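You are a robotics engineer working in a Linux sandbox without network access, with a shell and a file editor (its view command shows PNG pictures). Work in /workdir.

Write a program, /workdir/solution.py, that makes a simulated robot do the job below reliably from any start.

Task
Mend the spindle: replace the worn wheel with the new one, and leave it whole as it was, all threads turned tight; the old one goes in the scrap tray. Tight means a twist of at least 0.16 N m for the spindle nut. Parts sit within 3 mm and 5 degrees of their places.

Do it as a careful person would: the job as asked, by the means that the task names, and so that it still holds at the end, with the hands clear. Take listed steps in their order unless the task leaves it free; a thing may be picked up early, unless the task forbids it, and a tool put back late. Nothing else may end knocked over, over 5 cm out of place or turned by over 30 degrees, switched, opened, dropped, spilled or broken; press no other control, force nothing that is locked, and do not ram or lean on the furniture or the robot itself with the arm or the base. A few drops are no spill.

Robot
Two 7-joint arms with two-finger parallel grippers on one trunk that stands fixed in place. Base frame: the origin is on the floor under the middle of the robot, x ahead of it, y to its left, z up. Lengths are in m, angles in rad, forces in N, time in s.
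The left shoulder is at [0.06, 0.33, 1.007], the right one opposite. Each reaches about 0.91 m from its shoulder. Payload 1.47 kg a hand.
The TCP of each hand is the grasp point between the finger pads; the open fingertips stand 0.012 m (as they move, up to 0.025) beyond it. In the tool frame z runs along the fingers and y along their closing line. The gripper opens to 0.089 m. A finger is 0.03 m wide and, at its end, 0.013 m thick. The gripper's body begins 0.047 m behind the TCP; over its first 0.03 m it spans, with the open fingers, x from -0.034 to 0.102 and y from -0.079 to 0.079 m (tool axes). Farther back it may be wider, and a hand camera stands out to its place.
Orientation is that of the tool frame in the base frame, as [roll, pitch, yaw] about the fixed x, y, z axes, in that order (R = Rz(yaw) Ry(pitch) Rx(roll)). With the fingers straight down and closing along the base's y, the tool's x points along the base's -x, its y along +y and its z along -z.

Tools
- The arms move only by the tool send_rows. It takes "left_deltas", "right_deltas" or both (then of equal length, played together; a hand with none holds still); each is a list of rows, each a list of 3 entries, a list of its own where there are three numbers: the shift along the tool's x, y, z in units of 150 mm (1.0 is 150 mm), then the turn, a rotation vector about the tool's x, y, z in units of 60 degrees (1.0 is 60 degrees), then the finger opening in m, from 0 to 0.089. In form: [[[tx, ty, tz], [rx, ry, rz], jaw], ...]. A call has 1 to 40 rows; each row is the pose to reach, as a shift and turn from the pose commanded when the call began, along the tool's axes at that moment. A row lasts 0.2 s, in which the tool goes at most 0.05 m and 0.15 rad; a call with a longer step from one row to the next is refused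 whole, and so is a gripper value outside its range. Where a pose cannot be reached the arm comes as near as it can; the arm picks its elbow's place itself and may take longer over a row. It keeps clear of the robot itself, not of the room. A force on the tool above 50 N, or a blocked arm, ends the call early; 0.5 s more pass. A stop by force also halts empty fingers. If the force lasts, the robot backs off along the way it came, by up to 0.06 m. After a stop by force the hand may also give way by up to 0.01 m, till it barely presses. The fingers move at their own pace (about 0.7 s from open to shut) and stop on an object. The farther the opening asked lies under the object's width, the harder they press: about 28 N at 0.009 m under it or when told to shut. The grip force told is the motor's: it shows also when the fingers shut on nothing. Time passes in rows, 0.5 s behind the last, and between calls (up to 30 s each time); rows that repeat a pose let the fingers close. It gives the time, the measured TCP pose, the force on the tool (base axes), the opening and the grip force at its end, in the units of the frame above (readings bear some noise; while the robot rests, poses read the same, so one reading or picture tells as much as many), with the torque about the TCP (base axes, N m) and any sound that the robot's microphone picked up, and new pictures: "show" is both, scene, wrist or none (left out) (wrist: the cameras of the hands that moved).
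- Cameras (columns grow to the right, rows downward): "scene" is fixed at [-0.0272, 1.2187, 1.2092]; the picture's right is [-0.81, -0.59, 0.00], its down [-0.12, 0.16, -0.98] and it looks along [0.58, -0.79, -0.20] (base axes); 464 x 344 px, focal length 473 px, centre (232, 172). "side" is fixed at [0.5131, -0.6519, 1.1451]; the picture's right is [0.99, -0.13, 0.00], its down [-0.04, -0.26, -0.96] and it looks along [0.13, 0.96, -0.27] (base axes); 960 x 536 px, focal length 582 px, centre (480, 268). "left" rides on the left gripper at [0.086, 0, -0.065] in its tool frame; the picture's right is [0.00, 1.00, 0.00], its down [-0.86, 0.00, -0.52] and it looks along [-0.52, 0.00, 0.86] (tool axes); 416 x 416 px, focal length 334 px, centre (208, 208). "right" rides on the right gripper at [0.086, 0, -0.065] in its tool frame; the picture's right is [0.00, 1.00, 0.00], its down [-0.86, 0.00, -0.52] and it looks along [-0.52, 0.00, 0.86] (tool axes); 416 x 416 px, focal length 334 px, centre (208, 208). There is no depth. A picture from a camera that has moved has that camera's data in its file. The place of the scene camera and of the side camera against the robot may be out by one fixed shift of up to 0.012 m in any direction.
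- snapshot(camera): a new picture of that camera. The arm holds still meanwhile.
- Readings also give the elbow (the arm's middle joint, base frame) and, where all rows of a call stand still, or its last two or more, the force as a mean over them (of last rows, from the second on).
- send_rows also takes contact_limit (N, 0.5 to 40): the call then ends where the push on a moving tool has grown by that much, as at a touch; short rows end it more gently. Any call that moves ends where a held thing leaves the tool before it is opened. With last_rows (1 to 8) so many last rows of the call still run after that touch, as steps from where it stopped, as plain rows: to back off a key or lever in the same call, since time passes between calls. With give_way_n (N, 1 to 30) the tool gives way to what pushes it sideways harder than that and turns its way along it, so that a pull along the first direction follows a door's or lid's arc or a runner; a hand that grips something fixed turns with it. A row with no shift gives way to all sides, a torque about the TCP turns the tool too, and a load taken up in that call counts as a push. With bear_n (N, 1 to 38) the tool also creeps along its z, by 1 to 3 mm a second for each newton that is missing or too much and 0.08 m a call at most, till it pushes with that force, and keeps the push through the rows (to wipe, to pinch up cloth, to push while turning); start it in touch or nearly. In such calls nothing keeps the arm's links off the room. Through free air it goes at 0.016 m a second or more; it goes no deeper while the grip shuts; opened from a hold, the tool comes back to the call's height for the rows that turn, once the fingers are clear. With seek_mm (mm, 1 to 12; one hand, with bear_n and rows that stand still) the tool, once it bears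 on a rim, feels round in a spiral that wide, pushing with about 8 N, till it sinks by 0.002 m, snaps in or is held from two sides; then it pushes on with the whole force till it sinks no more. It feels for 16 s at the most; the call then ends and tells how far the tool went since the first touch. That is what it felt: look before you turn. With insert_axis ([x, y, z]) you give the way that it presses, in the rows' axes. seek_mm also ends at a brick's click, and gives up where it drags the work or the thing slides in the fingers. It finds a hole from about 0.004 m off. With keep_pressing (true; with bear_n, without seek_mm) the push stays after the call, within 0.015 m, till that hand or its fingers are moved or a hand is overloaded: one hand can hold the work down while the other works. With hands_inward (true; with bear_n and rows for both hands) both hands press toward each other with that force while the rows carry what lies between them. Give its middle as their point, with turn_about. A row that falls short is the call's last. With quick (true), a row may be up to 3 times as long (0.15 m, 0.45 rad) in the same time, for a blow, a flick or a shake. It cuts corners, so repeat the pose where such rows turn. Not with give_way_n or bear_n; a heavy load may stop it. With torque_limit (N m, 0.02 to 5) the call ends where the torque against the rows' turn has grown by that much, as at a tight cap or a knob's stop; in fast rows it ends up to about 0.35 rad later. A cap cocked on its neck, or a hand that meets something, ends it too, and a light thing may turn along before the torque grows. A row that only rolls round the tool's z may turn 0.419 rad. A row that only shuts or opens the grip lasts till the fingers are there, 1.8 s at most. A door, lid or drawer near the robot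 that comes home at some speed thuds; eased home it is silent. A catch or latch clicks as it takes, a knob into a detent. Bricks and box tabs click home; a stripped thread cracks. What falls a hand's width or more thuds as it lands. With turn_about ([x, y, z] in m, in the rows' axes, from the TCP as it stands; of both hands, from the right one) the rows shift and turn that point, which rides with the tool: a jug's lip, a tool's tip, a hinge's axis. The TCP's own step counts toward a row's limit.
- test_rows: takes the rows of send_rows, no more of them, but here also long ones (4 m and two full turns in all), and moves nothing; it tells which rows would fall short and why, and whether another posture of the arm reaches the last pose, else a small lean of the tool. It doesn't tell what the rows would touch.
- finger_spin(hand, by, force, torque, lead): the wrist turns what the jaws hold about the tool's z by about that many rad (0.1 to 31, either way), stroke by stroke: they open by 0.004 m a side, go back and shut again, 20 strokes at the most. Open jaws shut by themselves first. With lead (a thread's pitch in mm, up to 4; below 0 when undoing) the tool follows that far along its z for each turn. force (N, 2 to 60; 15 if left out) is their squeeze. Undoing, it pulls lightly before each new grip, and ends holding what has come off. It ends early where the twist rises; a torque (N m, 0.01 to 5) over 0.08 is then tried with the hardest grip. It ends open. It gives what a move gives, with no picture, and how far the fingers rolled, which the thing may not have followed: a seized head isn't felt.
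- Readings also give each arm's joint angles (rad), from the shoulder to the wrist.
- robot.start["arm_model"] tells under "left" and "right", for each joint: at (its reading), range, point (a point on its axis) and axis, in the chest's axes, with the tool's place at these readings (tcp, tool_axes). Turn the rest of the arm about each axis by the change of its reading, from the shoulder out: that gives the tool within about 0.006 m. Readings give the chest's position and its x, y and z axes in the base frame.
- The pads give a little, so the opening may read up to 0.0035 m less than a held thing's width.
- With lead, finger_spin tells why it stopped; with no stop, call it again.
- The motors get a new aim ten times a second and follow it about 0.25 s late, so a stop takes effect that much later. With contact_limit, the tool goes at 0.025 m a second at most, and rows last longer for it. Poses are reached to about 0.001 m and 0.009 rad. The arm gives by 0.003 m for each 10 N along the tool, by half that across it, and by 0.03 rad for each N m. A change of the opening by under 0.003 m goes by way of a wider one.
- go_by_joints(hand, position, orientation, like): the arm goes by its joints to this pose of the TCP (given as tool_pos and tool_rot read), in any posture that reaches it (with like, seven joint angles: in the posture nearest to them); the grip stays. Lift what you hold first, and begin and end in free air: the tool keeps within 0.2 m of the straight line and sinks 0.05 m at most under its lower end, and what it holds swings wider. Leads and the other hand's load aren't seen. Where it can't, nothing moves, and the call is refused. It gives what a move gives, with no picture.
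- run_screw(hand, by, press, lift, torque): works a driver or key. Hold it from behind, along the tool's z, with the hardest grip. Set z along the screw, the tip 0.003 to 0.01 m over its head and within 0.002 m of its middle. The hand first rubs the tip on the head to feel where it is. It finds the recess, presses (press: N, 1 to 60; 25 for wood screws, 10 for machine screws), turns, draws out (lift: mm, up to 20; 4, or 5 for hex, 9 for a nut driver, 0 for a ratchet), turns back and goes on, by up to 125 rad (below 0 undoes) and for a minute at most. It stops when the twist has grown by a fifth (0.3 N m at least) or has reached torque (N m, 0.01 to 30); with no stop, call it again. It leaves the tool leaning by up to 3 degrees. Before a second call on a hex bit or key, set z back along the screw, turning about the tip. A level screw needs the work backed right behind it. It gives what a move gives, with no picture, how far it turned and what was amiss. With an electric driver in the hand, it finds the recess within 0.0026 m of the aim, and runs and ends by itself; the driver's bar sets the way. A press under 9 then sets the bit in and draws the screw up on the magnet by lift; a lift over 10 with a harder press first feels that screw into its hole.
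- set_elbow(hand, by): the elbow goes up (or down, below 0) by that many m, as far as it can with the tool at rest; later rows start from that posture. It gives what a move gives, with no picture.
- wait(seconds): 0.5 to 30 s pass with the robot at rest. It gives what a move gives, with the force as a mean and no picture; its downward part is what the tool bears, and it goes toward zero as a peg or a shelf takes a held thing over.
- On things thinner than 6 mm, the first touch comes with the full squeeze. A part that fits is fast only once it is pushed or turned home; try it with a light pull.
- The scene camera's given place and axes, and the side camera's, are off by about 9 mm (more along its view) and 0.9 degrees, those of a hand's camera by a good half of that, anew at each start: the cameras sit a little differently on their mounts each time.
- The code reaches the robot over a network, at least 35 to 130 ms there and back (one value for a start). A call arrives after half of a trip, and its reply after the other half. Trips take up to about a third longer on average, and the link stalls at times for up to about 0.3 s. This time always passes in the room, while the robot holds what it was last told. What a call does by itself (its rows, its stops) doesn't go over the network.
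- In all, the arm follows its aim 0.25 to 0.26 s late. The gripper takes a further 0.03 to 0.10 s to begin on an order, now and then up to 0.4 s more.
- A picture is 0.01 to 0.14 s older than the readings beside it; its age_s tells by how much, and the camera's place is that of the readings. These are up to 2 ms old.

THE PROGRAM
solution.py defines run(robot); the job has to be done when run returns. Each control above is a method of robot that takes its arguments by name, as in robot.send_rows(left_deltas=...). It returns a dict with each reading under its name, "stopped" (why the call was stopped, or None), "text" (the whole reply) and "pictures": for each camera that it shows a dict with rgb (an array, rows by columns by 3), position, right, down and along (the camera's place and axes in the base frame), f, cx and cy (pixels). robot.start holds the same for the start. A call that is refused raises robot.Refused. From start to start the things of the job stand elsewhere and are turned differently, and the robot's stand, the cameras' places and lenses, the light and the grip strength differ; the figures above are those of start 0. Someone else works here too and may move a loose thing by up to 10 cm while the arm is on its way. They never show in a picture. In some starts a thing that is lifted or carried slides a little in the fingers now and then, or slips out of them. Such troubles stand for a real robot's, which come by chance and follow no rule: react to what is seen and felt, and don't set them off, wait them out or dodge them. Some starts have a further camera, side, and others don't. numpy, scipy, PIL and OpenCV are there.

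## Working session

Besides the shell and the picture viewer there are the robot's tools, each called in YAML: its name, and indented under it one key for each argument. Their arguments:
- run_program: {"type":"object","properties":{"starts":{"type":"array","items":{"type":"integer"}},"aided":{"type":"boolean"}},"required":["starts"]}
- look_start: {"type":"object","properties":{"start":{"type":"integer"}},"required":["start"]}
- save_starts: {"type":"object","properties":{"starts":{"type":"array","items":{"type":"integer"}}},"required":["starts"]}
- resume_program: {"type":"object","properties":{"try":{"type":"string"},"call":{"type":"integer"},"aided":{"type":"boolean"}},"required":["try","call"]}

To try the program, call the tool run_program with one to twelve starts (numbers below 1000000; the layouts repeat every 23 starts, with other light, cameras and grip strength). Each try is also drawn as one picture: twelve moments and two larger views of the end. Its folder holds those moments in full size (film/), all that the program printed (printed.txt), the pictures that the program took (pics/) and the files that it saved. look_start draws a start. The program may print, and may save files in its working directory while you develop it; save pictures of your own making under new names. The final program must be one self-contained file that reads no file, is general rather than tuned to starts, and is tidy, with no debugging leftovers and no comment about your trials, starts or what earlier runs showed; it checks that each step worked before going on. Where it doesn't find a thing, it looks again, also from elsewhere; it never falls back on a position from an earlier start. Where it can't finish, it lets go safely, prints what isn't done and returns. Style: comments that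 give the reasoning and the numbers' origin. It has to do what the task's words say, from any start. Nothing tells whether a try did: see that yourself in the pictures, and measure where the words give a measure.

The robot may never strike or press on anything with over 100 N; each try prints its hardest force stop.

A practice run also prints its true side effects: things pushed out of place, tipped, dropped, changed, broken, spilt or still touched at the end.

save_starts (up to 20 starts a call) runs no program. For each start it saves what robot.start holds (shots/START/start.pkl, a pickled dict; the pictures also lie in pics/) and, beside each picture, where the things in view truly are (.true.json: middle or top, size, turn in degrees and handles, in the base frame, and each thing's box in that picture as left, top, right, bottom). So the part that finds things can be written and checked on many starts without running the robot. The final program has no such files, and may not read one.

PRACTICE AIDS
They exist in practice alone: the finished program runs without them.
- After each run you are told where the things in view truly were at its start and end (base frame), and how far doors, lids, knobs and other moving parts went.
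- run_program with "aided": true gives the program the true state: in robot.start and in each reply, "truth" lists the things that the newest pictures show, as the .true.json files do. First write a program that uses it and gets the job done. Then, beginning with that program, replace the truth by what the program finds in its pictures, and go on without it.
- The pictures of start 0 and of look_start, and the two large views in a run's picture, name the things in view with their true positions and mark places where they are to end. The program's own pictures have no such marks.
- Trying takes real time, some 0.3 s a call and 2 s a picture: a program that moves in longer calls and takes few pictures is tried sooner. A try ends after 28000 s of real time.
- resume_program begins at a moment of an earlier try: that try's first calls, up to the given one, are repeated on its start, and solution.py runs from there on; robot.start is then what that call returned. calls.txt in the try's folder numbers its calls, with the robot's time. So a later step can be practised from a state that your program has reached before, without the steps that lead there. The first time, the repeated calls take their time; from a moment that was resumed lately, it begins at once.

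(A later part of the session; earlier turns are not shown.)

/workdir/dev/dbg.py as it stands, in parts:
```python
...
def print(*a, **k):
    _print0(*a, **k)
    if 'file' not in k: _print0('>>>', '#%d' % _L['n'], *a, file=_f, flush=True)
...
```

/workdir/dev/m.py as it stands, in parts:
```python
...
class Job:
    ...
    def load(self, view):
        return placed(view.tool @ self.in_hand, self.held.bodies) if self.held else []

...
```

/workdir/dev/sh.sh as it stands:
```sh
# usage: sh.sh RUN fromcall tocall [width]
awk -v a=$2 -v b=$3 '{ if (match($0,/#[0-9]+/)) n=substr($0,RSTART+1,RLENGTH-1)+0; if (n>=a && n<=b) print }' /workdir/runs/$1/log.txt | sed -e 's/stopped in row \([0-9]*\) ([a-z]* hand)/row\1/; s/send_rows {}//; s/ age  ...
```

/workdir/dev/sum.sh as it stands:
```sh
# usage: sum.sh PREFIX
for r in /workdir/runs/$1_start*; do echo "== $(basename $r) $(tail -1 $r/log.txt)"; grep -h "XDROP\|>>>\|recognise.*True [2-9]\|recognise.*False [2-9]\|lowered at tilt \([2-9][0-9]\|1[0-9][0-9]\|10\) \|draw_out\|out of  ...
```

run_program:
  starts: [0,1,2,3,5,6,7,13]
  aided: true

```text
start 0: the program ran to its end; ended at 732 s after 301 calls; force stops 0; side effects: none; picture: runs/026_start0/film.png
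truly, at the start (base frame, m): backing flange middle [0.705, 0.25, 0.82], turned -90.0 degrees; sanding drum middle [0.705, 0.25, 0.834], turned -90.0 degrees; spacer middle [0.705, 0.25, 0.849], turned -90.0 degrees; new wheel middle [0.629, 0.422, 0.748], turned 120.0 degrees; clamp flange middle [0.705, 0.25, 0.876], turned -90.0 degrees; spindle nut middle [0.705, 0.25, 0.892], turned -90.0 degrees; dust hood middle [0.718, 0.25, 0.909], turned -90.0 degrees; worn wheel middle [0.705, 0.25, 0.863], turned -90.0 degrees; scrap top [0.645, -0.05, 0.744], turned -90.0 degrees
truly, at the end (base frame, m): backing flange middle [0.705, 0.25, 0.82], turned -90.0 degrees; sanding drum middle [0.705, 0.25, 0.834], turned -90.0 degrees; spacer middle [0.705, 0.25, 0.849], turned -90.0 degrees; new wheel middle [0.705, 0.25, 0.863], turned 119.0 degrees; clamp flange middle [0.705, 0.25, 0.876], turned -56.0 degrees; spindle nut middle [0.705, 0.25, 0.892], turned 69.0 degrees; dust hood middle [0.718, 0.25, 0.909], turned -90.0 degrees; worn wheel middle [0.645, -0.05, 0.752], turned -90.0 degrees; scrap top [0.645, -0.05, 0.744], turned -90.0 degrees
Trying again: the spindle nut slipped out of the fingers.
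Trying again: the fingers did not shut across the spindle nut.

start 1: the program ran to its end; ended at 1714 s after 1053 calls; force stops 0; side effects: rh hood on the floor; picture: runs/026_start1/film.png
truly, at the start (base frame, m): backing flange middle [0.705, 0.2, 0.82], turned -90.0 degrees; sanding drum middle [0.705, 0.2, 0.834], turned -90.0 degrees; spacer middle [0.705, 0.2, 0.849], turned -90.0 degrees; new wheel middle [0.62, 0.335, 0.748], turned -51.0 degrees; clamp flange middle [0.705, 0.2, 0.876], turned -90.0 degrees; spindle nut middle [0.705, 0.2, 0.892], turned -90.0 degrees; dust hood middle [0.718, 0.2, 0.909], turned -90.0 degrees; worn wheel middle [0.705, 0.2, 0.863], turned -90.0 degrees; scrap top [0.645, -0.1, 0.744], turned -90.0 degrees
truly, at the end (base frame, m): backing flange middle [0.705, 0.2, 0.82], turned -90.0 degrees; sanding drum middle [0.705, 0.2, 0.834], turned -90.0 degrees; spacer middle [0.705, 0.2, 0.849], turned -90.0 degrees; new wheel middle [0.705, 0.2, 0.863], turned -47.0 degrees; clamp flange middle [0.705, 0.2, 0.876], turned -39.0 degrees; spindle nut middle [0.705, 0.2, 0.892], turned -88.0 degrees; dust hood middle [0.577, 0.352, 0.045], turned 120.0 degrees; worn wheel middle [0.645, -0.098, 0.752], turned -95.0 degrees; scrap top [0.645, -0.1, 0.744], turned -90.0 degrees
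Trying again: the dust hood slipped out of the fingers.
Trying again: the dust hood is nowhere to be seen.
Trying again: the dust hood is nowhere to be seen.
Trying again: the dust hood is nowhere to be seen.
Trying again: the dust hood is nowhere to be seen.
Trying again: the dust hood is nowhere to be seen.
Trying again: the dust hood is nowhere to be seen.
Trying again: the dust hood is nowhere to be seen.
Trying again: the dust hood is nowhere to be seen.
Trying again: the dust hood is nowhere to be seen.
Trying again: the dust hood is nowhere to be seen.
Trying again: the dust hood is nowhere to be seen.
Trying again: the dust hood is nowhere to be seen.
Trying again: the dust hood is nowhere to be seen.
Trying again: the dust hood is nowhere to be seen.
Trying again: the dust hood is nowhere to be seen.
Trying again: the dust hood is nowhere to be seen.
Trying again: the dust hood is nowhere to be seen.
Trying again: the dust hood is nowhere to be seen.
Trying again: the dust hood is nowhere to be seen.
Stopped: the dust hood could not be brought to the spindle.
Not done: put on the dust hood; see the worn wheel in the tray.

start 2: the program ran to its end; ended at 698 s after 292 calls; force stops 0; side effects: none; picture: runs/026_start2/film.png
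truly, at the start (base frame, m): backing flange middle [0.705, 0.2, 0.82], turned -90.0 degrees; sanding drum middle [0.705, 0.2, 0.834], turned -90.0 degrees; spacer middle [0.705, 0.2, 0.849], turned -90.0 degrees; new wheel middle [0.738, 0.378, 0.748], turned -133.0 degrees; clamp flange middle [0.705, 0.2, 0.876], turned -90.0 degrees; spindle nut middle [0.705, 0.2, 0.892], turned -90.0 degrees; dust hood middle [0.718, 0.2, 0.909], turned -90.0 degrees; worn wheel middle [0.705, 0.2, 0.863], turned -90.0 degrees; scrap top [0.645, -0.1, 0.744], turned -90.0 degrees; scrap tray middle [0.645, -0.1, 0.755], turned -90.0 degrees
truly, at the end (base frame, m): backing flange middle [0.705, 0.2, 0.82], turned -90.0 degrees; sanding drum middle [0.705, 0.2, 0.834], turned -90.0 degrees; spacer middle [0.705, 0.2, 0.849], turned -90.0 degrees; new wheel middle [0.705, 0.2, 0.863], turned -134.0 degrees; clamp flange middle [0.705, 0.2, 0.876], turned -91.0 degrees; spindle nut middle [0.705, 0.2, 0.892], turned -135.0 degrees; dust hood middle [0.718, 0.2, 0.909], turned -90.0 degrees; worn wheel middle [0.645, -0.101, 0.752], turned -93.0 degrees; scrap top [0.645, -0.1, 0.744], turned -90.0 degrees
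Trying again: the dust hood slipped out of the fingers.
Trying again: the spindle nut slipped out of the fingers.

start 3: the program ran to its end; ended at 838 s after 390 calls; force stops 0; side effects: none; picture: runs/026_start3/film.png
truly, at the start (base frame, m): backing flange middle [0.705, 0.25, 0.82], turned -90.0 degrees; sanding drum middle [0.705, 0.25, 0.834], turned -90.0 degrees; spacer middle [0.705, 0.25, 0.849], turned -90.0 degrees; new wheel middle [0.629, 0.395, 0.748], turned 121.0 degrees; clamp flange middle [0.705, 0.25, 0.876], turned -90.0 degrees; spindle nut middle [0.705, 0.25, 0.892], turned -90.0 degrees; dust hood middle [0.718, 0.25, 0.909], turned -90.0 degrees; worn wheel middle [0.705, 0.25, 0.863], turned -90.0 degrees; scrap top [0.645, -0.05, 0.744], turned -90.0 degrees
truly, at the end (base frame, m): backing flange middle [0.705, 0.25, 0.82], turned -90.0 degrees; sanding drum middle [0.705, 0.25, 0.834], turned -90.0 degrees; spacer middle [0.705, 0.25, 0.849], turned -90.0 degrees; new wheel middle [0.705, 0.25, 0.863], turned 122.0 degrees; clamp flange middle [0.705, 0.25, 0.876], turned -135.0 degrees; spindle nut middle [0.705, 0.25, 0.892], turned -75.0 degrees; dust hood middle [0.718, 0.25, 0.909], turned -90.0 degrees; worn wheel middle [0.645, -0.049, 0.752], turned -90.0 degrees; scrap top [0.645, -0.05, 0.744], turned -90.0 degrees
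Trying again: the dust hood slipped out of the fingers.
Trying again: the spindle nut slipped out of the fingers.
Trying again: the clamp flange slipped out of the fingers.
Trying again: the spindle nut slipped out of the fingers.
Setting it down for a new grip: the grip on the spindle nut does not serve where it is to go.
Setting it down for a new grip: the grip on the spindle nut does not serve where it is to go.

start 5: the program ran to its end; ended at 727 s after 313 calls; force stops 0; side effects: none; picture: runs/026_start5/film.png
truly, at the start (base frame, m): backing flange middle [0.711, -0.286, 0.82], turned -135.0 degrees; sanding drum middle [0.711, -0.286, 0.834], turned -135.0 degrees; spacer middle [0.711, -0.286, 0.849], turned -135.0 degrees; new wheel middle [0.863, -0.062, 0.748], turned 102.0 degrees; clamp flange middle [0.711, -0.286, 0.876], turned -135.0 degrees; spindle nut middle [0.711, -0.286, 0.892], turned -135.0 degrees; dust hood middle [0.72, -0.295, 0.909], turned -135.0 degrees; worn wheel middle [0.711, -0.286, 0.863], turned -135.0 degrees; scrap top [0.456, -0.456, 0.744], turned -135.0 degrees; scrap tray middle [0.456, -0.456, 0.755], turned -135.0 degrees
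truly, at the end (base frame, m): backing flange middle [0.711, -0.286, 0.82], turned -135.0 degrees; sanding drum middle [0.711, -0.286, 0.834], turned -135.0 degrees; spacer middle [0.711, -0.286, 0.849], turned -135.0 degrees; new wheel middle [0.711, -0.286, 0.863], turned 57.0 degrees; clamp flange middle [0.711, -0.286, 0.876], turned -137.0 degrees; spindle nut middle [0.711, -0.286, 0.892], turned 51.0 degrees; dust hood middle [0.72, -0.295, 0.909], turned -135.0 degrees; worn wheel middle [0.457, -0.455, 0.752], turned -91.0 degrees; scrap top [0.456, -0.456, 0.744], turned -135.0 degrees
Trying again: the dust hood slipped out of the fingers.
Trying again: the dust hood slipped out of the fingers.

start 6: the program ran to its end; ended at 975 s after 482 calls; force stops 0; side effects: none; picture: runs/026_start6/film.png
truly, at the start (base frame, m): backing flange middle [0.705, 0.25, 0.82], turned -90.0 degrees; sanding drum middle [0.705, 0.25, 0.834], turned -90.0 degrees; spacer middle [0.705, 0.25, 0.849], turned -90.0 degrees; new wheel middle [0.586, 0.352, 0.748], turned -52.0 degrees; clamp flange middle [0.705, 0.25, 0.876], turned -90.0 degrees; spindle nut middle [0.705, 0.25, 0.892], turned -90.0 degrees; dust hood middle [0.718, 0.25, 0.909], turned -90.0 degrees; worn wheel middle [0.705, 0.25, 0.863], turned -90.0 degrees; scrap top [0.645, -0.05, 0.744], turned -90.0 degrees
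truly, at the end (base frame, m): backing flange middle [0.705, 0.25, 0.82], turned -90.0 degrees; sanding drum middle [0.705, 0.25, 0.834], turned -90.0 degrees; spacer middle [0.705, 0.25, 0.849], turned -90.0 degrees; new wheel middle [0.705, 0.25, 0.863], turned -50.0 degrees; clamp flange middle [0.705, 0.25, 0.876], turned -113.0 degrees; spindle nut middle [0.705, 0.25, 0.892], turned -85.0 degrees; dust hood middle [0.713, 0.49, 0.766], turned -72.0 degrees; worn wheel middle [0.644, -0.05, 0.752], turned -89.0 degrees; scrap top [0.645, -0.05, 0.744], turned -90.0 degrees
Trying again: the dust hood slipped out of the fingers.
Trying again: the fingertip missed the dust hood.
Trying again: the fingertip missed the dust hood.
Trying again: the fingertip missed the dust hood.
Trying again: the fingertip missed the dust hood.
Trying again: the fingertip missed the dust hood.
Trying again: the fingertip missed the dust hood.
Trying again: the fingertip missed the dust hood.
Trying again: the fingertip missed the dust hood.
Trying again: the fingertip missed the dust hood.
Trying again: the fingertip missed the dust hood.
Trying again: the fingertip missed the dust hood.
Trying again: the fingertip missed the dust hood.
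Trying again: the fingertip missed the dust hood.
Trying again: the fingertip missed the dust hood.
Trying again: the fingertip missed the dust hood.
Trying again: the fingertip missed the dust hood.
Trying again: the fingertip missed the dust hood.
Trying again: the fingertip missed the dust hood.
Trying again: the fingertip missed the dust hood.
Stopped: the dust hood could not be brought to the spindle.
Not done: put on the dust hood; see the worn wheel in the tray.

start 7: the program ran to its end; ended at 747 s after 303 calls; force stops 0; side effects: none; picture: runs/026_start7/film.png
truly, at the start (base frame, m): backing flange middle [0.705, 0.2, 0.82], turned -90.0 degrees; sanding drum middle [0.705, 0.2, 0.834], turned -90.0 degrees; spacer middle [0.705, 0.2, 0.849], turned -90.0 degrees; new wheel middle [0.676, 0.416, 0.748], turned 100.0 degrees; clamp flange middle [0.705, 0.2, 0.876], turned -90.0 degrees; spindle nut middle [0.705, 0.2, 0.892], turned -90.0 degrees; dust hood middle [0.718, 0.2, 0.909], turned -90.0 degrees; worn wheel middle [0.705, 0.2, 0.863], turned -90.0 degrees; scrap top [0.645, -0.1, 0.744], turned -90.0 degrees
truly, at the end (base frame, m): backing flange middle [0.705, 0.2, 0.82], turned -90.0 degrees; sanding drum middle [0.705, 0.2, 0.834], turned -90.0 degrees; spacer middle [0.705, 0.2, 0.849], turned -90.0 degrees; new wheel middle [0.705, 0.2, 0.863], turned 100.0 degrees; clamp flange middle [0.705, 0.2, 0.876], turned -81.0 degrees; spindle nut middle [0.705, 0.2, 0.892], turned -86.0 degrees; dust hood middle [0.718, 0.2, 0.909], turned -90.0 degrees; worn wheel middle [0.646, -0.101, 0.752], turned -134.0 degrees; scrap top [0.645, -0.1, 0.744], turned -90.0 degrees
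Trying again: the dust hood slipped out of the fingers.
Trying again: the fingers did not shut across the clamp flange.

start 13: the program ran to its end; ended at 975 s after 463 calls; force stops 0; side effects: none; picture: runs/026_start13/film.png
truly, at the start (base frame, m): backing flange middle [0.711, -0.286, 0.82], turned -135.0 degrees; sanding drum middle [0.711, -0.286, 0.834], turned -135.0 degrees; new wheel middle [0.882, -0.285, 0.748], turned -138.0 degrees; clamp flange middle [0.711, -0.286, 0.876], turned -135.0 degrees; spindle nut middle [0.711, -0.286, 0.892], turned -135.0 degrees; dust hood middle [0.72, -0.295, 0.909], turned -135.0 degrees; worn wheel middle [0.711, -0.286, 0.863], turned -135.0 degrees; scrap top [0.456, -0.456, 0.744], turned -135.0 degrees; scrap tray middle [0.456, -0.456, 0.755], turned -135.0 degrees
truly, at the end (base frame, m): backing flange middle [0.711, -0.286, 0.82], turned -135.0 degrees; sanding drum middle [0.711, -0.286, 0.834], turned -135.0 degrees; new wheel middle [0.711, -0.286, 0.863], turned -140.0 degrees; clamp flange middle [0.711, -0.286, 0.876], turned -137.0 degrees; spindle nut middle [0.711, -0.286, 0.892], turned -114.0 degrees; dust hood middle [0.72, -0.295, 0.909], turned -135.0 degrees; worn wheel middle [0.457, -0.456, 0.752], turned 113.0 degrees; scrap top [0.456, -0.456, 0.744], turned -135.0 degrees
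Trying again: the dust hood slipped out of the fingers.
Trying again: the worn wheel slipped out of the fingers.
Trying again: the fingertip missed the new wheel.
Trying again: the fingertip missed the new wheel.
Trying again: the fingertip missed the new wheel.
Trying again: the fingertip missed the new wheel.
Trying again: the fingertip missed the new wheel.
Trying again: the fingertip missed the new wheel.
Trying again: the fingertip missed the new wheel.
Trying again: the fingertip missed the new wheel.
Trying again: the fingertip missed the new wheel.
Trying again: the fingertip missed the new wheel.
Trying again: the fingertip missed the new wheel.
Setting it down for a new grip: the hold on the dust hood is not good enough to fit it.
```

```bash
cd /workdir; bash dev/sum.sh 026 | grep -v "nowhere\|rec hood False\|fingertip missed\|draw_out" | awk '!s[substr($0,6)]++' | cut -c1-100 | head -90
```

```text
== 026_start0 calls 301 cpu 19
XDROP nut [ -0.3 -1.4 209.9]
#83  nut slipped.
#215  fingers did not shut across the nut.
== 026_start1 calls 1053 cpu 72
XDROP hood [ 31. 20.7 245. ]
#252  hood slipped.
 REFUSED go_by_joints it found no way there; nothing moved
#1051 Stopped: the hood could not be brought to the spindle.
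#1051 Not done: put on the hood; see the worn wheel in the tray.
== 026_start13 calls 463 cpu 67
XDROP hood [ 134.7 -383.7 227.7]
#49  hood slipped.
 #70 rec hood  (([ 115.9, -345.1, 45.6]), 'err [ 0.1 -0.9 -0.9]  tilt 114/112.5', 'bench')
XDROP worn wheel [ -26.2 -130.8 210. ]
#142  worn wheel slipped.
 #161 rec worn wheel  (([ -20.4, -118.1, 9.4]), 'err [ 0.2 -0.2 0.4]  tilt 0/1.6', 'astray')
#395 REGRIP: the hold on the hood is not good enough to fit it.
 #431 rec hood  (([ 109.3, -377.2, 16.8]), 'err [ 1. -0.3 1. ]  tilt 17/17.7', 'bench')
== 026_start2 calls 292 cpu 20
XDROP hood [-37. 211.8 246.9]
 #70 rec hood  (([-61.2, 158.4, 14.7]), 'err [-1.4 -0.1 -0.1]  tilt 17/17.2', 'bench')
XDROP nut [ -0. -0. 206.]
#215  nut slipped.
== 026_start3 calls 390 cpu 35
 #123 rec nut  (([ -54.8, -144.4, 9.8]), 'err [ 0.5 -0.1 -0.3]  tilt 0/2.6', 'bench')
#130  flange slipped.
 #264 rec nut  (([ -69.3, -104.1, 10.8]), 'err [0.1 0.3 0.3]  tilt 180/179.5', 'bench')
#273 REGRIP: nut grip.
 lowered at tilt 100 yaw 145 lean 30 camdown
 lowered at tilt 10 yaw 1 lean 68
== 026_start5 calls 313 cpu 23
 #281 rec hood  (([ 84.5, -330.1, 16.6]), 'err [0.5 0.7 0.9]  tilt 17/17.6', 'bench')
== 026_start6 calls 482 cpu 29
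XDROP hood [ 19. 66.5 245. ]
 #270 rec hood  (([ 7.8, 239.9, 25.3]), 'err [-1.1 -0.4 -1.6]  tilt 142/141.1', 'bench')
 #290 rec hood  (([ 8.4, 240. , 25.2]), 'err [-0.5 -0.3 -1.7]  tilt 142/140.5', 'bench')
#480 Stopped: the hood could not be brought to the spindle.
#480 Not done: put on the hood; see the worn wheel in the tray.
== 026_start7 calls 303 cpu 23
XDROP hood [-60.9 374.1 79.1]
 #78 rec hood  (([-70.9, 353.7, 14.6]), 'err [-0.6 0.8 0.2]  tilt 17/16.8', 'bench')
#200  fingers did not shut across the flange.
```

```bash
cd /workdir && grep -m1 -B8 -A8 "fingertip missed" runs/026_start6/log.txt | sed -e 's/  */ /g' | cut -c1-170; echo; grep -m1 -B8 -A3 "fingertip missed" runs/026_start13/log.txt | sed -e 's/  */ /g' | cut -c1-170
```

```text
>>> #247 Trying again: the dust hood slipped out of the fingers.
#250 search ['dust hood']
 #270 recognise dust hood True 4 [0.3, 0.44, 0.91, 0.26, 0.19, 0.26] (array([ 7.8, 239.9, 25.3]), 'err [-1.1 -0.4 -1.6] true [0.713, 0.49, 0.766] tilt 142/141.1 age 0', '
 #290 recognise dust hood True 4 [0.91, 0.26, 0.23, 0.18, 0.43, 0.22] (array([ 8.4, 240. , 25.2]), 'err [-0.5 -0.3 -1.7] true [0.713, 0.49, 0.766] tilt 142/140.5 age 0', 
#290 take_up ['dust hood', 'spindle']
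 grip None
 #295 recognise dust hood True 1 [0.88] (array([ 7.8, 239.9, 24.4]), 'err [-1.1 -0.3 -2.5] true [0.713, 0.49, 0.766] tilt 142/141.1 age 0', 'bench')
#295 draw_out ['dust hood']
>>> #297 Trying again: the fingertip missed the dust hood.
#300 take_up ['dust hood', 'spindle']
 grip None
 #305 recognise dust hood True 1 [0.96] (array([ 7.6, 239. , 23.7]), 'err [-1.2 -1.2 -3.2] true [0.713, 0.49, 0.766] tilt 142/141.7 age 0', 'bench')
#305 draw_out ['dust hood']
>>> #307 Trying again: the fingertip missed the dust hood.
#310 take_up ['dust hood', 'spindle']
 grip None
 #315 recognise dust hood True 1 [0.92] (array([ 6.8, 240.5, 23. ]), 'err [-2.1 0.3 -3.9] true [0.713, 0.49, 0.766] tilt 142/141.6 age 0', 'bench')

 #190 spot worn wheel True [0.93] err [-0.5 0. -1.2] true [0.457, -0.456, 0.752] tilt 0/0.1 age 0
 lowered at tilt 0 yaw 30 lean 11
#190 bring ['new wheel', 'spindle']
#190 take_up ['new wheel', 'spindle']
 grip None
 #196 spot new wheel True [0.79] err [ 0.6 0.7 -1.6] true [0.882, -0.285, 0.748] tilt 0/0.1 age 0
#196 draw_out ['new wheel']
 #198 send_rows {} [0.9032, -0.2343, 0.7828] 0.0886 [0.5, 0.5, -0.3] ['the right forearm leant on something, up to 39 N', 'hardest press of base, trunk or arm so far: 39 
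>>> #198 Trying again: the fingertip missed the new wheel.
 #199 send_rows {} [0.8979, -0.2373, 0.9498] 0.0886 [-0.2, -0.5, -0.9] ['the right forearm leant on something, up to 39 N', 'hardest press of base, trunk or arm so far: 3
 #200 send_rows {} [0.8981, -0.2374, 0.9503] 0.0886 [0.5, 0.5, 0.1] ['hardest press of base, trunk or arm so far: 39 N']
 #201 go_by_joints {} [0.8972, -0.2393, 0.9498] 0.0886 [-1.0, 0.3, 0.5] ['hardest press of base, trunk or arm so far: 39 N']
```

```bash
cd /workdir && grep -c "leant" runs/02[3-6]*/log.txt | grep -v ":0"; grep "leant\|hardest" runs/026_start13/log.txt | sed -e 's/  */ /g' | cut -c1-330 | awk '{print}' | sed -n '1,2p;$p'; bash dev/sh.sh 026_start13 70 335 150 | grep "grip\|spot\|lowered" | awk '!s[substr($0,7,25)]++' | head -30; python3 - <<'E'
import pickle,numpy as np
np.set_printoptions(precision=2,suppress=True,linewidth=160)
d=pickle.load(open('runs/026_start13/data.pkl','rb'))
for c in d['calls']:
    if c[1] not in('wait','snapshot') and 190<c[0]<200: print(c[0],c[1][:5],np.array(c[3]['right_joint angles']),np.array(c[3]['right_tool_pos']),np.array(c[3]['right_tool_rot']),np.array(c[3]['right_elbow']))
E
```

```text
runs/026_start13/log.txt:24
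 #198 send_rows {} [0.9032, -0.2343, 0.7828] 0.0886 [0.5, 0.5, -0.3] ['the right forearm leant on something, up to 39 N', 'hardest press of base, trunk or arm so far: 39 N']
 #199 send_rows {} [0.8979, -0.2373, 0.9498] 0.0886 [-0.2, -0.5, -0.9] ['the right forearm leant on something, up to 39 N', 'hardest press of base, trunk or arm so far: 39 N']
 #463 send_rows {} [0.6055, -0.1803, 1.097] 0.0397 [0.5, 0.1, 0.2] ['hardest press of base, trunk or arm so far: 50 N', 'stops so far: 1']
 grip ('yaw 0 lean 0', 'w', 0.032, 'cost 0.0')
 #107 spot nut True [0.95, 0.51, 0.28] err [ 0.8 1.4 -0.4] true [0.61, -0.389, 0.75] tilt 0/0.1
 lowered at tilt 0 yaw 25 lean 0
 #130 spot flange True [0.94] err [ 1.1 0.3 -0.5] true [0.553, -0.324, 0.745] tilt 0/0.5
 lowered at tilt 0 yaw 1 lean 1
 grip ('yaw 136 lean 9', 'w', 0.058, 'cost 1.7')
 #166 spot worn wheel True [0.95] err [ 0.5 0.1 -1.4] true [0.613, -0.355, 0.748] tilt 0/0.1
 #178 spot scrap tray True [1.0] err [ 0.6 0.3 -1.3]
 lowered at tilt 0 yaw 30 lean 11
 grip None
 #196 spot new wheel True [0.79] err [ 0.6 0.7 -1.6] true [0.882, -0.285, 0.748] tilt 0/0.1
 #204 spot new wheel True [0.82] err [ 0.1 0.3 -1.1] true [0.882, -0.285, 0.748] tilt 0/0.4
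 #212 spot new wheel True [0.81] err [-0.4 0.9 -1.4] true [0.882, -0.285, 0.748] tilt 0/0.3
 #220 spot new wheel True [0.84] err [-0.1 0.6 -1.4] true [0.882, -0.285, 0.748] tilt 0/0.2
 #228 spot new wheel True [0.8] err [ 0. 0.5 -1.2] true [0.882, -0.285, 0.748] tilt 0/0.3
 #252 spot new wheel True [0.78] err [-0.3 -0.4 -1.5] true [0.882, -0.285, 0.748] tilt 0/0.2
 grip ('yaw 4 lean 55', 'w', 0.058, 'cost 1.0')
 #296 spot new wheel True [0.88] err [ 1.7 -0.7 -1. ] true [0.863, -0.237, 0.748] tilt 0/0.2
 grip ('yaw 1 lean 1', 'w', 0.038, 'cost 0.0')
 #320 spot flange True [0.93] err [-0.3 0.3 -0.6] true [0.553, -0.324, 0.745] tilt 0/0.5
191 send_ [-0.33 -0.29  0.02  2.45  0.03  0.79 -0.08] [ 0.46 -0.46  0.95] [-3.14 -0.19 -0.26] [ 0.03 -0.31  1.3 ]
192 send_ [ 0.16  1.03 -0.01  0.85 -0.53  0.61  0.78] [ 0.9  -0.24  0.95] [ 3.14 -0.78 -0.27] [ 0.34 -0.28  1.12]
193 go_by [ 0.25  1.02 -0.19  0.88 -0.34  0.56  0.7 ] [ 0.9  -0.24  0.95] [ 3.14 -0.79 -0.27] [ 0.33 -0.27  1.11]
194 send_ [ 0.26  1.17 -0.25  0.91 -0.36  0.39  0.81] [ 0.9  -0.24  0.85] [ 3.14 -0.79 -0.28] [ 0.34 -0.27  1.07]
197 send_ [ 0.27  1.29 -0.28  0.85 -0.36  0.34  0.86] [ 0.9  -0.24  0.79] [ 3.14 -0.79 -0.28] [ 0.35 -0.27  1.04]
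198 send_ [ 0.26  1.36 -0.3   0.77 -0.35  0.34  0.87] [ 0.9  -0.23  0.78] [-3.13 -0.81 -0.28] [ 0.35 -0.27  1.02]
199 send_ [ 0.25  1.02 -0.2   0.87 -0.31  0.56  0.69] [ 0.9  -0.24  0.95] [-3.14 -0.78 -0.28] [ 0.33 -0.27  1.11]
```

View /workdir/runs/026_start13/film.png

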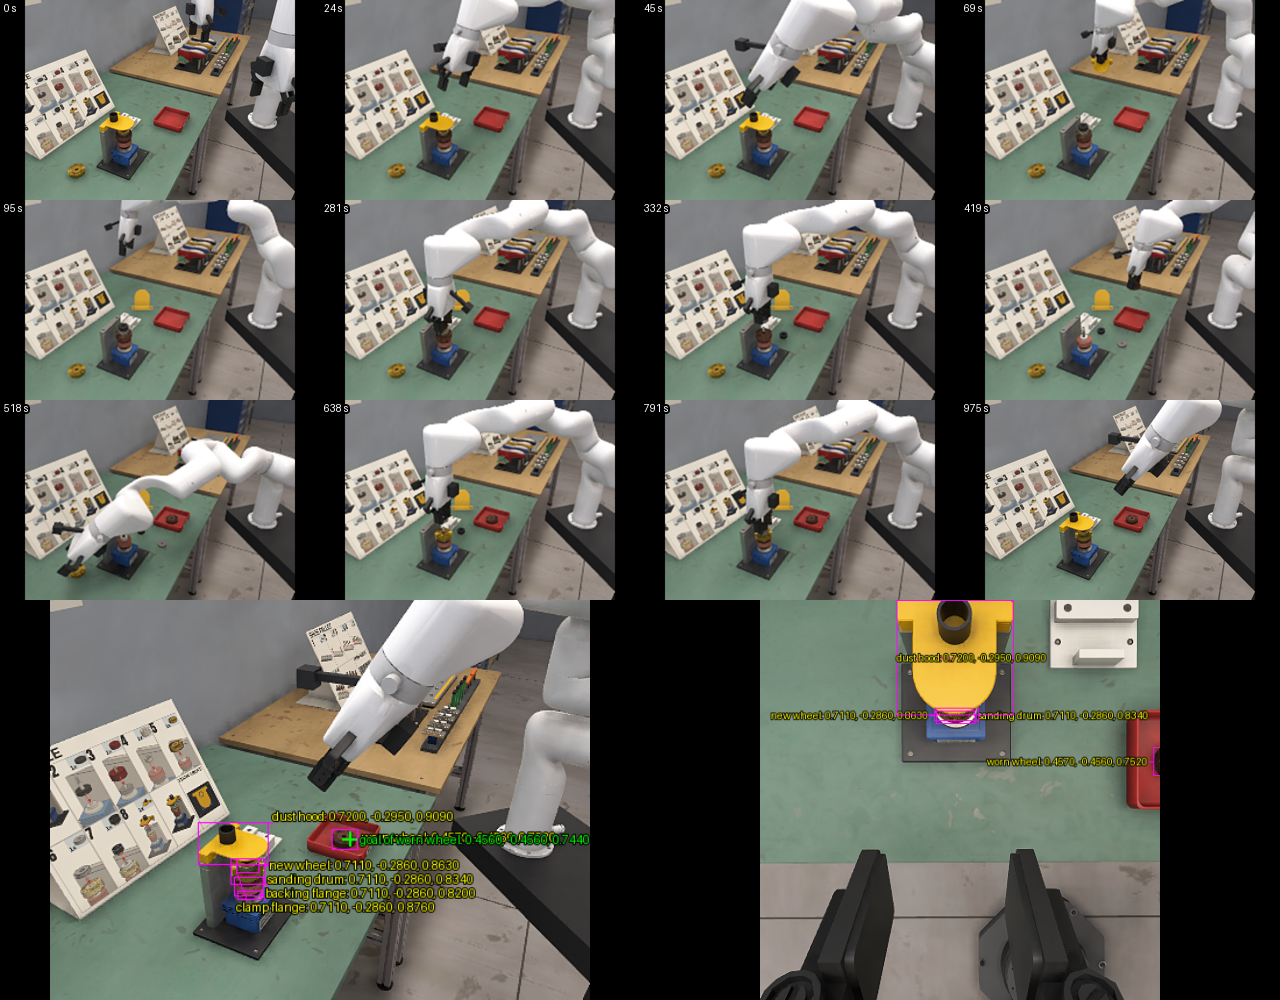

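```bash
cd /workdir && ls && wc -l src/*.py && cat src/a_head.py src/b_things.py
```

```text
dev
pics
runs
shots
solution.py
src
src_v1
start0
v
  124 src/a_head.py
  175 src/b_things.py
  365 src/c_vision.py
  122 src/d_arm.py
  828 src/e_job.py
 1614 total
"""Replace the worn wheel on the spindle by the new one.

The arm nearer to the spindle does the whole job.  It first looks at the dust
hood from all round, which gives both the spindle's place and the true seat of
its own camera, and maps the bench.  Hood, nut and clamp flange then go to free
spots on the bench and the worn wheel into the scrap tray; the new wheel,
flange, nut and hood go on in the reverse order.  Every part is found anew just
before it is gripped, measured in the fingers before it is put anywhere, and
looked at again once it is let go, so a part that was moved, has slid or has
fallen is simply taken up again from where it is.

Lengths are in m and angles in rad.  A frame is a 4 x 4 matrix in the base
frame unless said otherwise; a body is the corner points of a convex solid.
"""
import functools
import itertools
import math
from collections import namedtuple

import cv2
import numpy as np
from scipy.spatial import ConvexHull
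from scipy.spatial.transform import Rotation

inv = np.linalg.inv
RANDOM = np.random.default_rng(0)


class Trouble(Exception):
    """A step did not work; it may be tried again."""


class BadGrip(Trouble):
    """The part has to be set down and gripped anew."""


class GiveUp(Exception):
    """The job cannot be finished."""


# ---------------------------------------------------------------- frames and bodies

def pose(place=(0, 0, 0), turn=(0, 0, 0)):
    """A frame from a place and a rotation vector, or a stack of frames from stacks of them."""
    axes = Rotation.from_rotvec(turn).as_matrix()
    frame = np.zeros(np.broadcast_shapes(np.shape(place), np.shape(turn))[:-1] + (4, 4))
    frame[..., :3, :3], frame[..., :3, 3], frame[..., 3, 3] = axes, place, 1
    return frame


def upright(place, yaw):
    return pose(place, (0, 0, yaw))


def at(frame, points):
    return np.asarray(points) @ frame[:3, :3].T + frame[:3, 3]


def placed(frame, bodies):
    return [at(frame, body) for body in bodies]


def raised(frame, by):
    return pose((0, 0, by)) @ frame


def way_between(start, goal):
    """The shift and the rotation vector, in the start's axes, that lead to the goal."""
    way = inv(start) @ goal
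    return way[:3, 3], Rotation.from_matrix(way[:3, :3]).as_rotvec()


def heading(frame):
    return np.arctan2(frame[..., 1, 0], frame[..., 0, 0])


def tilt(frame):
    return math.acos(np.clip(frame[2, 2], -1, 1))


def angle_between(one, other):
    return np.arccos(np.clip(((one[..., :3, :3] * other[..., :3, :3]).sum((-2, -1)) - 1) / 2, -1, 1))


def wrap(angle):
    return (angle + math.pi) % math.tau - math.pi


def apart(one, other):
    """Level distance between the origins of two frames."""
    return math.hypot(*(one[:2, 3] - other[:2, 3]))


def ring(radius, z, x=0.0, y=0.0):
    angle = np.linspace(0, math.tau, 32, endpoint=False)
    return np.c_[x + radius * np.cos(angle), y + radius * np.sin(angle), np.full(32, z)]


def drum(radius, low, high, x=0.0, y=0.0):
    return np.vstack([ring(radius, low, x, y), ring(radius, high, x, y)])


def box(xs, ys, zs, corner=0.0):
    """A box, its upright edges rounded with the radius corner."""
    arc = ring(corner, 0.0)[:, :2] if corner else np.zeros((1, 2))
    plan = np.vstack([arc + (x, y) for x in (xs[0] + corner, xs[1] - corner)
                      for y in (ys[0] + corner, ys[1] - corner)])
    return np.vstack([np.c_[plan, np.full(len(plan), z)] for z in zs])


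def skin(bodies, count=300):
    """Points spread evenly over the outside of these bodies, their normals, and which body each lies on."""
    hulls = [ConvexHull(body) for body in bodies]
    corners = np.vstack([hull.points[hull.simplices] for hull in hulls])
    normals = np.vstack([hull.equations[:, :3] for hull in hulls])
    owners = np.concatenate([np.full(hull.nsimplex, k) for k, hull in enumerate(hulls)])
    area = np.cumsum(np.linalg.norm(np.cross(corners[:, 1] - corners[:, 0], corners[:, 2] - corners[:, 0]), axis=1))
    pick = np.searchsorted(area, (np.arange(count) + 0.5) * area[-1] / count)
    points = np.einsum('nk,nkj->nj', RANDOM.dirichlet((1, 1, 1), count), corners[pick])
    beyond = np.c_[points + 0.001 * normals[pick], np.ones(count)]
    outside = np.all([(beyond @ hull.equations.T).max(1) > 0 for hull in hulls], 0)
    return points[outside], normals[pick][outside], owners[pick][outside]


# ---------------------------------------------------------------- the hand
# Sizes are from the robot's description and from pictures of one hand by the other.

OPEN = 0.089
PAD = 0.015             # half the width of a finger
WRIST = 0.055           # radius of the wrist joint's housing
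WIDE = 0.030            # the fingers come down this much wider than a part,
SPARE = 0.012           # and open by this much to let it go
CAMERA = pose((0.086, 0, -0.065)) @ pose(turn=(0, -math.asin(0.5166), 0)) @ pose(turn=(0, 0, math.pi / 2))
CAMERA_CORNER = np.array([0.107, 0.0, -0.055])
HAND_BODY = [((-0.035, 0.035), (-0.080, 0.080), (-0.165, -0.047)),      # housing and outer links
             ((0.035, 0.107), (-0.016, 0.016), (-0.125, -0.055)),       # camera on its stalk
             ((-0.056, -0.035), (-0.020, 0.020), (-0.118, -0.078)),     # box on the back
             ((-0.038, 0.038), (-0.038, 0.038), (-0.290, -0.165))]      # wrist


def fingertip(width):
    """How far the tips stand beyond the TCP: each finger swings on a 55 mm link, from 12 mm when open to 25 mm."""
    return math.sqrt(0.055 ** 2 - (0.0355 - (0.0886 - width) / 2) ** 2) - 0.030


def finger_spans(opening, tip):
    """Both fingers as boxes in the tool frame: 13 mm thick for the last 40 mm, 30 mm at the knuckle."""
    return [((-PAD, PAD), sorted((side * opening / 2, side * (opening / 2 + thick))), zs)
            for side in (-1, 1) for thick, zs in ((0.013, (tip - 0.04, tip)), (0.030, (-0.047, tip - 0.04)))]


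@functools.lru_cache(maxsize=None)
def hand_points(width, spare):
    """Points under 1 cm apart all through the hand, its fingers open by spare more than width and as long as when shut."""
    points = []
    for spans in HAND_BODY + finger_spans(width + spare, fingertip(width)):
        axes = [np.linspace(low, high, 2 + int((high - low) / 0.01)) for low, high in spans]
        points.append(np.stack(np.meshgrid(*axes), -1).reshape(-1, 3))
    x, y, z = np.vstack(points).T
    # The full width is that of the 18 mm thin outer links; from them the body tapers to the housing's 106 mm.
    half = 0.080 - 0.4 * np.maximum(0, -0.072 - z) - np.maximum(0, np.abs(x) - 0.009)
    return np.c_[x, np.sign(y) * np.minimum(np.abs(y), np.maximum(half, 0.053 + (z > -0.047))), z]


def hand_down(yaw, lean=0.0):
    """Fingers down, the camera on the side yaw; lean swings the wrist away from that side."""
    return upright((0, 0, 0), yaw) @ pose(turn=(0, -lean, 0)) @ np.diag([1.0, -1.0, -1.0, 1.0])


def grip_round(width, tips, lean):
    """The tool's pose on an upright round piece.  A leaning pad holds with its lower corner, which is kept at height tips."""
    corner = np.interp(lean, (0, math.pi / 4, math.pi / 2), (-PAD, -0.001, 0.009))
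    return pose((corner, 0, tips)) @ hand_down(0, lean) @ pose((PAD, 0, -fingertip(width)))


# ---------------------------------------------------------------- the things of the job
# Sizes are the parts' own, measured with the hand camera and the fingers.

# An outline that shows in a picture: the bodies' silhouette, where the channel (see View)
# drops from inside to outside, but for what the cover hides.  It shows while the cosine
# between the thing's z and the way to the camera lies in the range seen.  A glossy
# body's faces mirror the room at a grazing angle, so its outline is unsure behind them.
Contour = namedtuple('Contour', 'bodies channel cover seen glossy', defaults=[(), (-1.0, 1.0), False])
ABOVE, BELOW = (0.25, 1.0), (-1.0, -0.25)

# The spindle's frame lies on the shaft's axis at bench level, x toward the column.
SHAFT_TIP = 0.155
BASE_PLATE = box((-0.060, 0.075), (-0.075, 0.075), (0.0, 0.008), 0.002)
MOTOR = box((-0.037, 0.037), (-0.037, 0.037), (0.008, 0.070))
COLUMN = box((0.045, 0.061), (-0.050, 0.050), (0.008, 0.151), 0.002)
SANDING_DRUM = drum(0.025, 0.070, 0.103)
SPACER = drum(0.012, 0.103, 0.115)
SHAFT = drum(0.005, 0.115, SHAFT_TIP)
SPINDLE = [BASE_PLATE, MOTOR, COLUMN, SANDING_DRUM, SPACER, SHAFT]
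SPINDLE_COLOURS = ['black', 'grey', 'grey', 'brown', 'grey', 'grey']


# A way to hold a part: the tool's pose in the part's frame, the width between
# the fingers, how much it is disliked, and whether the part can be fitted with it.
Grip = namedtuple('Grip', 'tool width cost firm', defaults=[True])
ROLLS = [np.eye(4), pose(turn=(0, 0, math.pi))]
SPINS = pose(turn=np.radians(np.arange(-176, 181, 4))[:, None] * (0, 0, 1))


class Thing:
    """A loose thing, made of (colour, body) pieces.  Its origin is the middle of the foot of its round piece.

    Likes are the turns that leave it as it was.  Pitches lists the ways it can lie, the proper one
    first, each with the angles about its y (in degrees) at which it may be let go to lie so.
    """

    def __init__(self, name, pieces, contours, seat=None, grips=(), likes=np.eye(4)[None], pitches=((0,),), yaws=(0.0,)):
        self.name, self.contours, self.grips, self.likes = name, contours, grips, likes
        self.colours, self.bodies = zip(*pieces)
        self.seat = seat        # its place, in the spindle's frame
        self.yaws = yaws        # the headings that look different
        self.skin = skin(self.bodies)
        self.corners = np.vstack(self.bodies)
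        self.centre = (self.corners.min(0) + self.corners.max(0)) / 2
        self.radius = np.linalg.norm(self.corners - self.centre, axis=1).max()
        self.rests = [[self.lying(pose(turn=(0, math.radians(pitch), 0))) for pitch in way] for way in pitches]
        self.rest = self.rests[0][0]
        self.height = at(self.rest, self.corners)[:, 2].max()

    def lying(self, frame):
        """This frame shifted so that the thing touches the ground, with its centre over the origin."""
        frame = pose(-at(frame, self.centre)) @ frame
        return raised(frame, -at(frame, self.corners)[:, 2].min())


def over_end(height):
    return pose((0, 0, height), (math.pi, 0, 0))


def round_grips(width, tips, end=np.eye(4), cost=0.0):
    """Grips across a round piece from one end, with the wrist toward the part's -x and the camera on either side."""
    return [Grip(end @ grip_round(width, tips, lean) @ roll, width, cost + lean + 0.3 * k)
            for lean in np.radians(np.arange(0, 91, 5)) for k, roll in enumerate(ROLLS)]


def faces(radius, bore, low, high):
    """The rims of a part's two like faces and of its bore, whose dark begins under a 1.5 mm chamfer."""
    return [contour for z, inward, seen in ((high, -1, ABOVE), (low, 1, BELOW))
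            for contour in (Contour([ring(radius, z + 0.0003 * inward)], 'rgb', seen=seen),
                            Contour([ring(bore, z + 0.0015 * inward)], 'dark', seen=seen))]


def washer(name, colour, radius, height, contours, seat):
    """A flat part with like faces.  It is gripped down to 2 mm over its foot; by its upper half where it leans on something."""
    return Thing(name, [(colour, drum(radius, 0.0, height))], contours, pose((0, 0, seat)),
                 round_grips(2 * radius, 0.002) + round_grips(2 * radius, height / 2, cost=1.5),
                 np.vstack([SPINS, over_end(height) @ SPINS]), ((0, 30),))


def wheel(name, colour, channel):
    # The bristles thin out in their last 1.5 mm and are 2 mm lower than the hub on either side.
    contours = [Contour([drum(0.0275, 0.002, 0.014)], channel)] + faces(0.016, 0.0053, 0.0, 0.016)
    return washer(name, colour, 0.029, 0.016, contours, 0.115)


WORN_WHEEL = wheel('worn wheel', 'brown', 'rgb')
NEW_WHEEL = wheel('new wheel', 'yellow', 'yellow')
FLANGE = washer('clamp flange', 'grey', 0.019, 0.010, faces(0.0188, 0.0053, 0.0, 0.010), 0.131)

# The nut is a black knob on a brass boss.  Set down 10 degrees short of upright, or of its side, it drops the rest.
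KNOB, BOSS = drum(0.016, 0.006, 0.0195), drum(0.010, 0.0, 0.006)
NUT = Thing('spindle nut', [('black', KNOB), ('yellow', BOSS)],
            [Contour([KNOB], 'rgb', seen=(0.0, 1.0)), Contour([KNOB], 'rgb', [BOSS], (-1.0, 0.0)),
             Contour([BOSS], 'yellow', [KNOB], (-0.1, 0.6)), Contour([BOSS], 'yellow', seen=(-1.0, -0.1)),
             Contour([ring(0.0059, 0.0188)], 'dark', seen=(0.5, 1.0)), Contour([ring(0.004, 0.001)], 'dark', seen=(-1.0, -0.5))],
            pose((0, 0, 0.142)), round_grips(0.032, 0.005) + round_grips(0.032, 0.002, over_end(0.020)),
            SPINS, ((0, 10), (90, 100), (180,)))
PITCH = 0.00125
NUT_LOOSE = 0.007       # the nut drops onto its thread this far over its seat

# The hood lies on its pins and its front edge, and drops back onto them from up to 35 degrees.
# Tumbled, it stands on its back and its hose port, or on the port alone.
HOOD_PORT = drum(0.014, 0.0, 0.0243)
HOOD_PLATE = np.vstack([drum(0.036, -0.0047, -0.0003, -0.036), box((0.0, 0.014), (-0.036, 0.036), (-0.0047, -0.0003))])
HOOD_BLOCK = box((0.009, 0.025), (-0.050, 0.050), (-0.0205, -0.0003), 0.002)
HOOD_PINS = [drum(0.003, -0.0295, -0.0205, 0.017, y) for y in (-0.039, 0.039)]
# Pressed home, it swings in the fingers unless they shut on the port well across the line of its pins.
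PORT_GRIPS = [Grip(upright((0, 0, 0), yaw) @ grip_round(0.028, 0.003, lean), 0.028, 4 * max(0.0, 1 - abs(yaw)) + lean)
              for yaw in np.radians(np.arange(-165, 181, 15)) for lean in np.radians(np.arange(0, 51, 5))]
# To be turned over it is held across its plate, where both the block and the front edge clear the hand.
PLATE_GRIPS = [Grip(pose((-0.033, 0, -0.0025)) @ hand_down(0, lean) @ roll, 0.072, 4.0, False)
               for lean in np.radians(np.arange(0, 181, 5)) for roll in ROLLS]
HOOD = Thing('dust hood', [('yellow', HOOD_PLATE), ('yellow', HOOD_BLOCK), ('black', HOOD_PORT)] + [('grey', pin) for pin in HOOD_PINS],
             [Contour([HOOD_PLATE, HOOD_BLOCK], 'yellow', [HOOD_PORT], glossy=True), Contour([HOOD_PORT], 'dark', seen=(0.0, 1.0))],
             pose((0.036, 0, 0.1715)), PORT_GRIPS + PLATE_GRIPS,
             pitches=((-16, 0, 15), (114,), (180,)), yaws=np.arange(24) * math.tau / 24)

TRAY_FLOOR = 0.004
TRAY_HULL = box((-0.065, 0.065), (-0.065, 0.065), (0.0, 0.030), 0.010)
TRAY_WALLS = [at(upright((0, 0, 0), k * math.pi / 2), box((0.060, 0.065), (-0.065, 0.065), (0.0, 0.030)))
              for k in range(4)]
TRAY = Thing('scrap tray', [('red', TRAY_HULL)], [Contour([TRAY_HULL], 'red')], yaws=np.arange(8) * math.pi / 16)
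```

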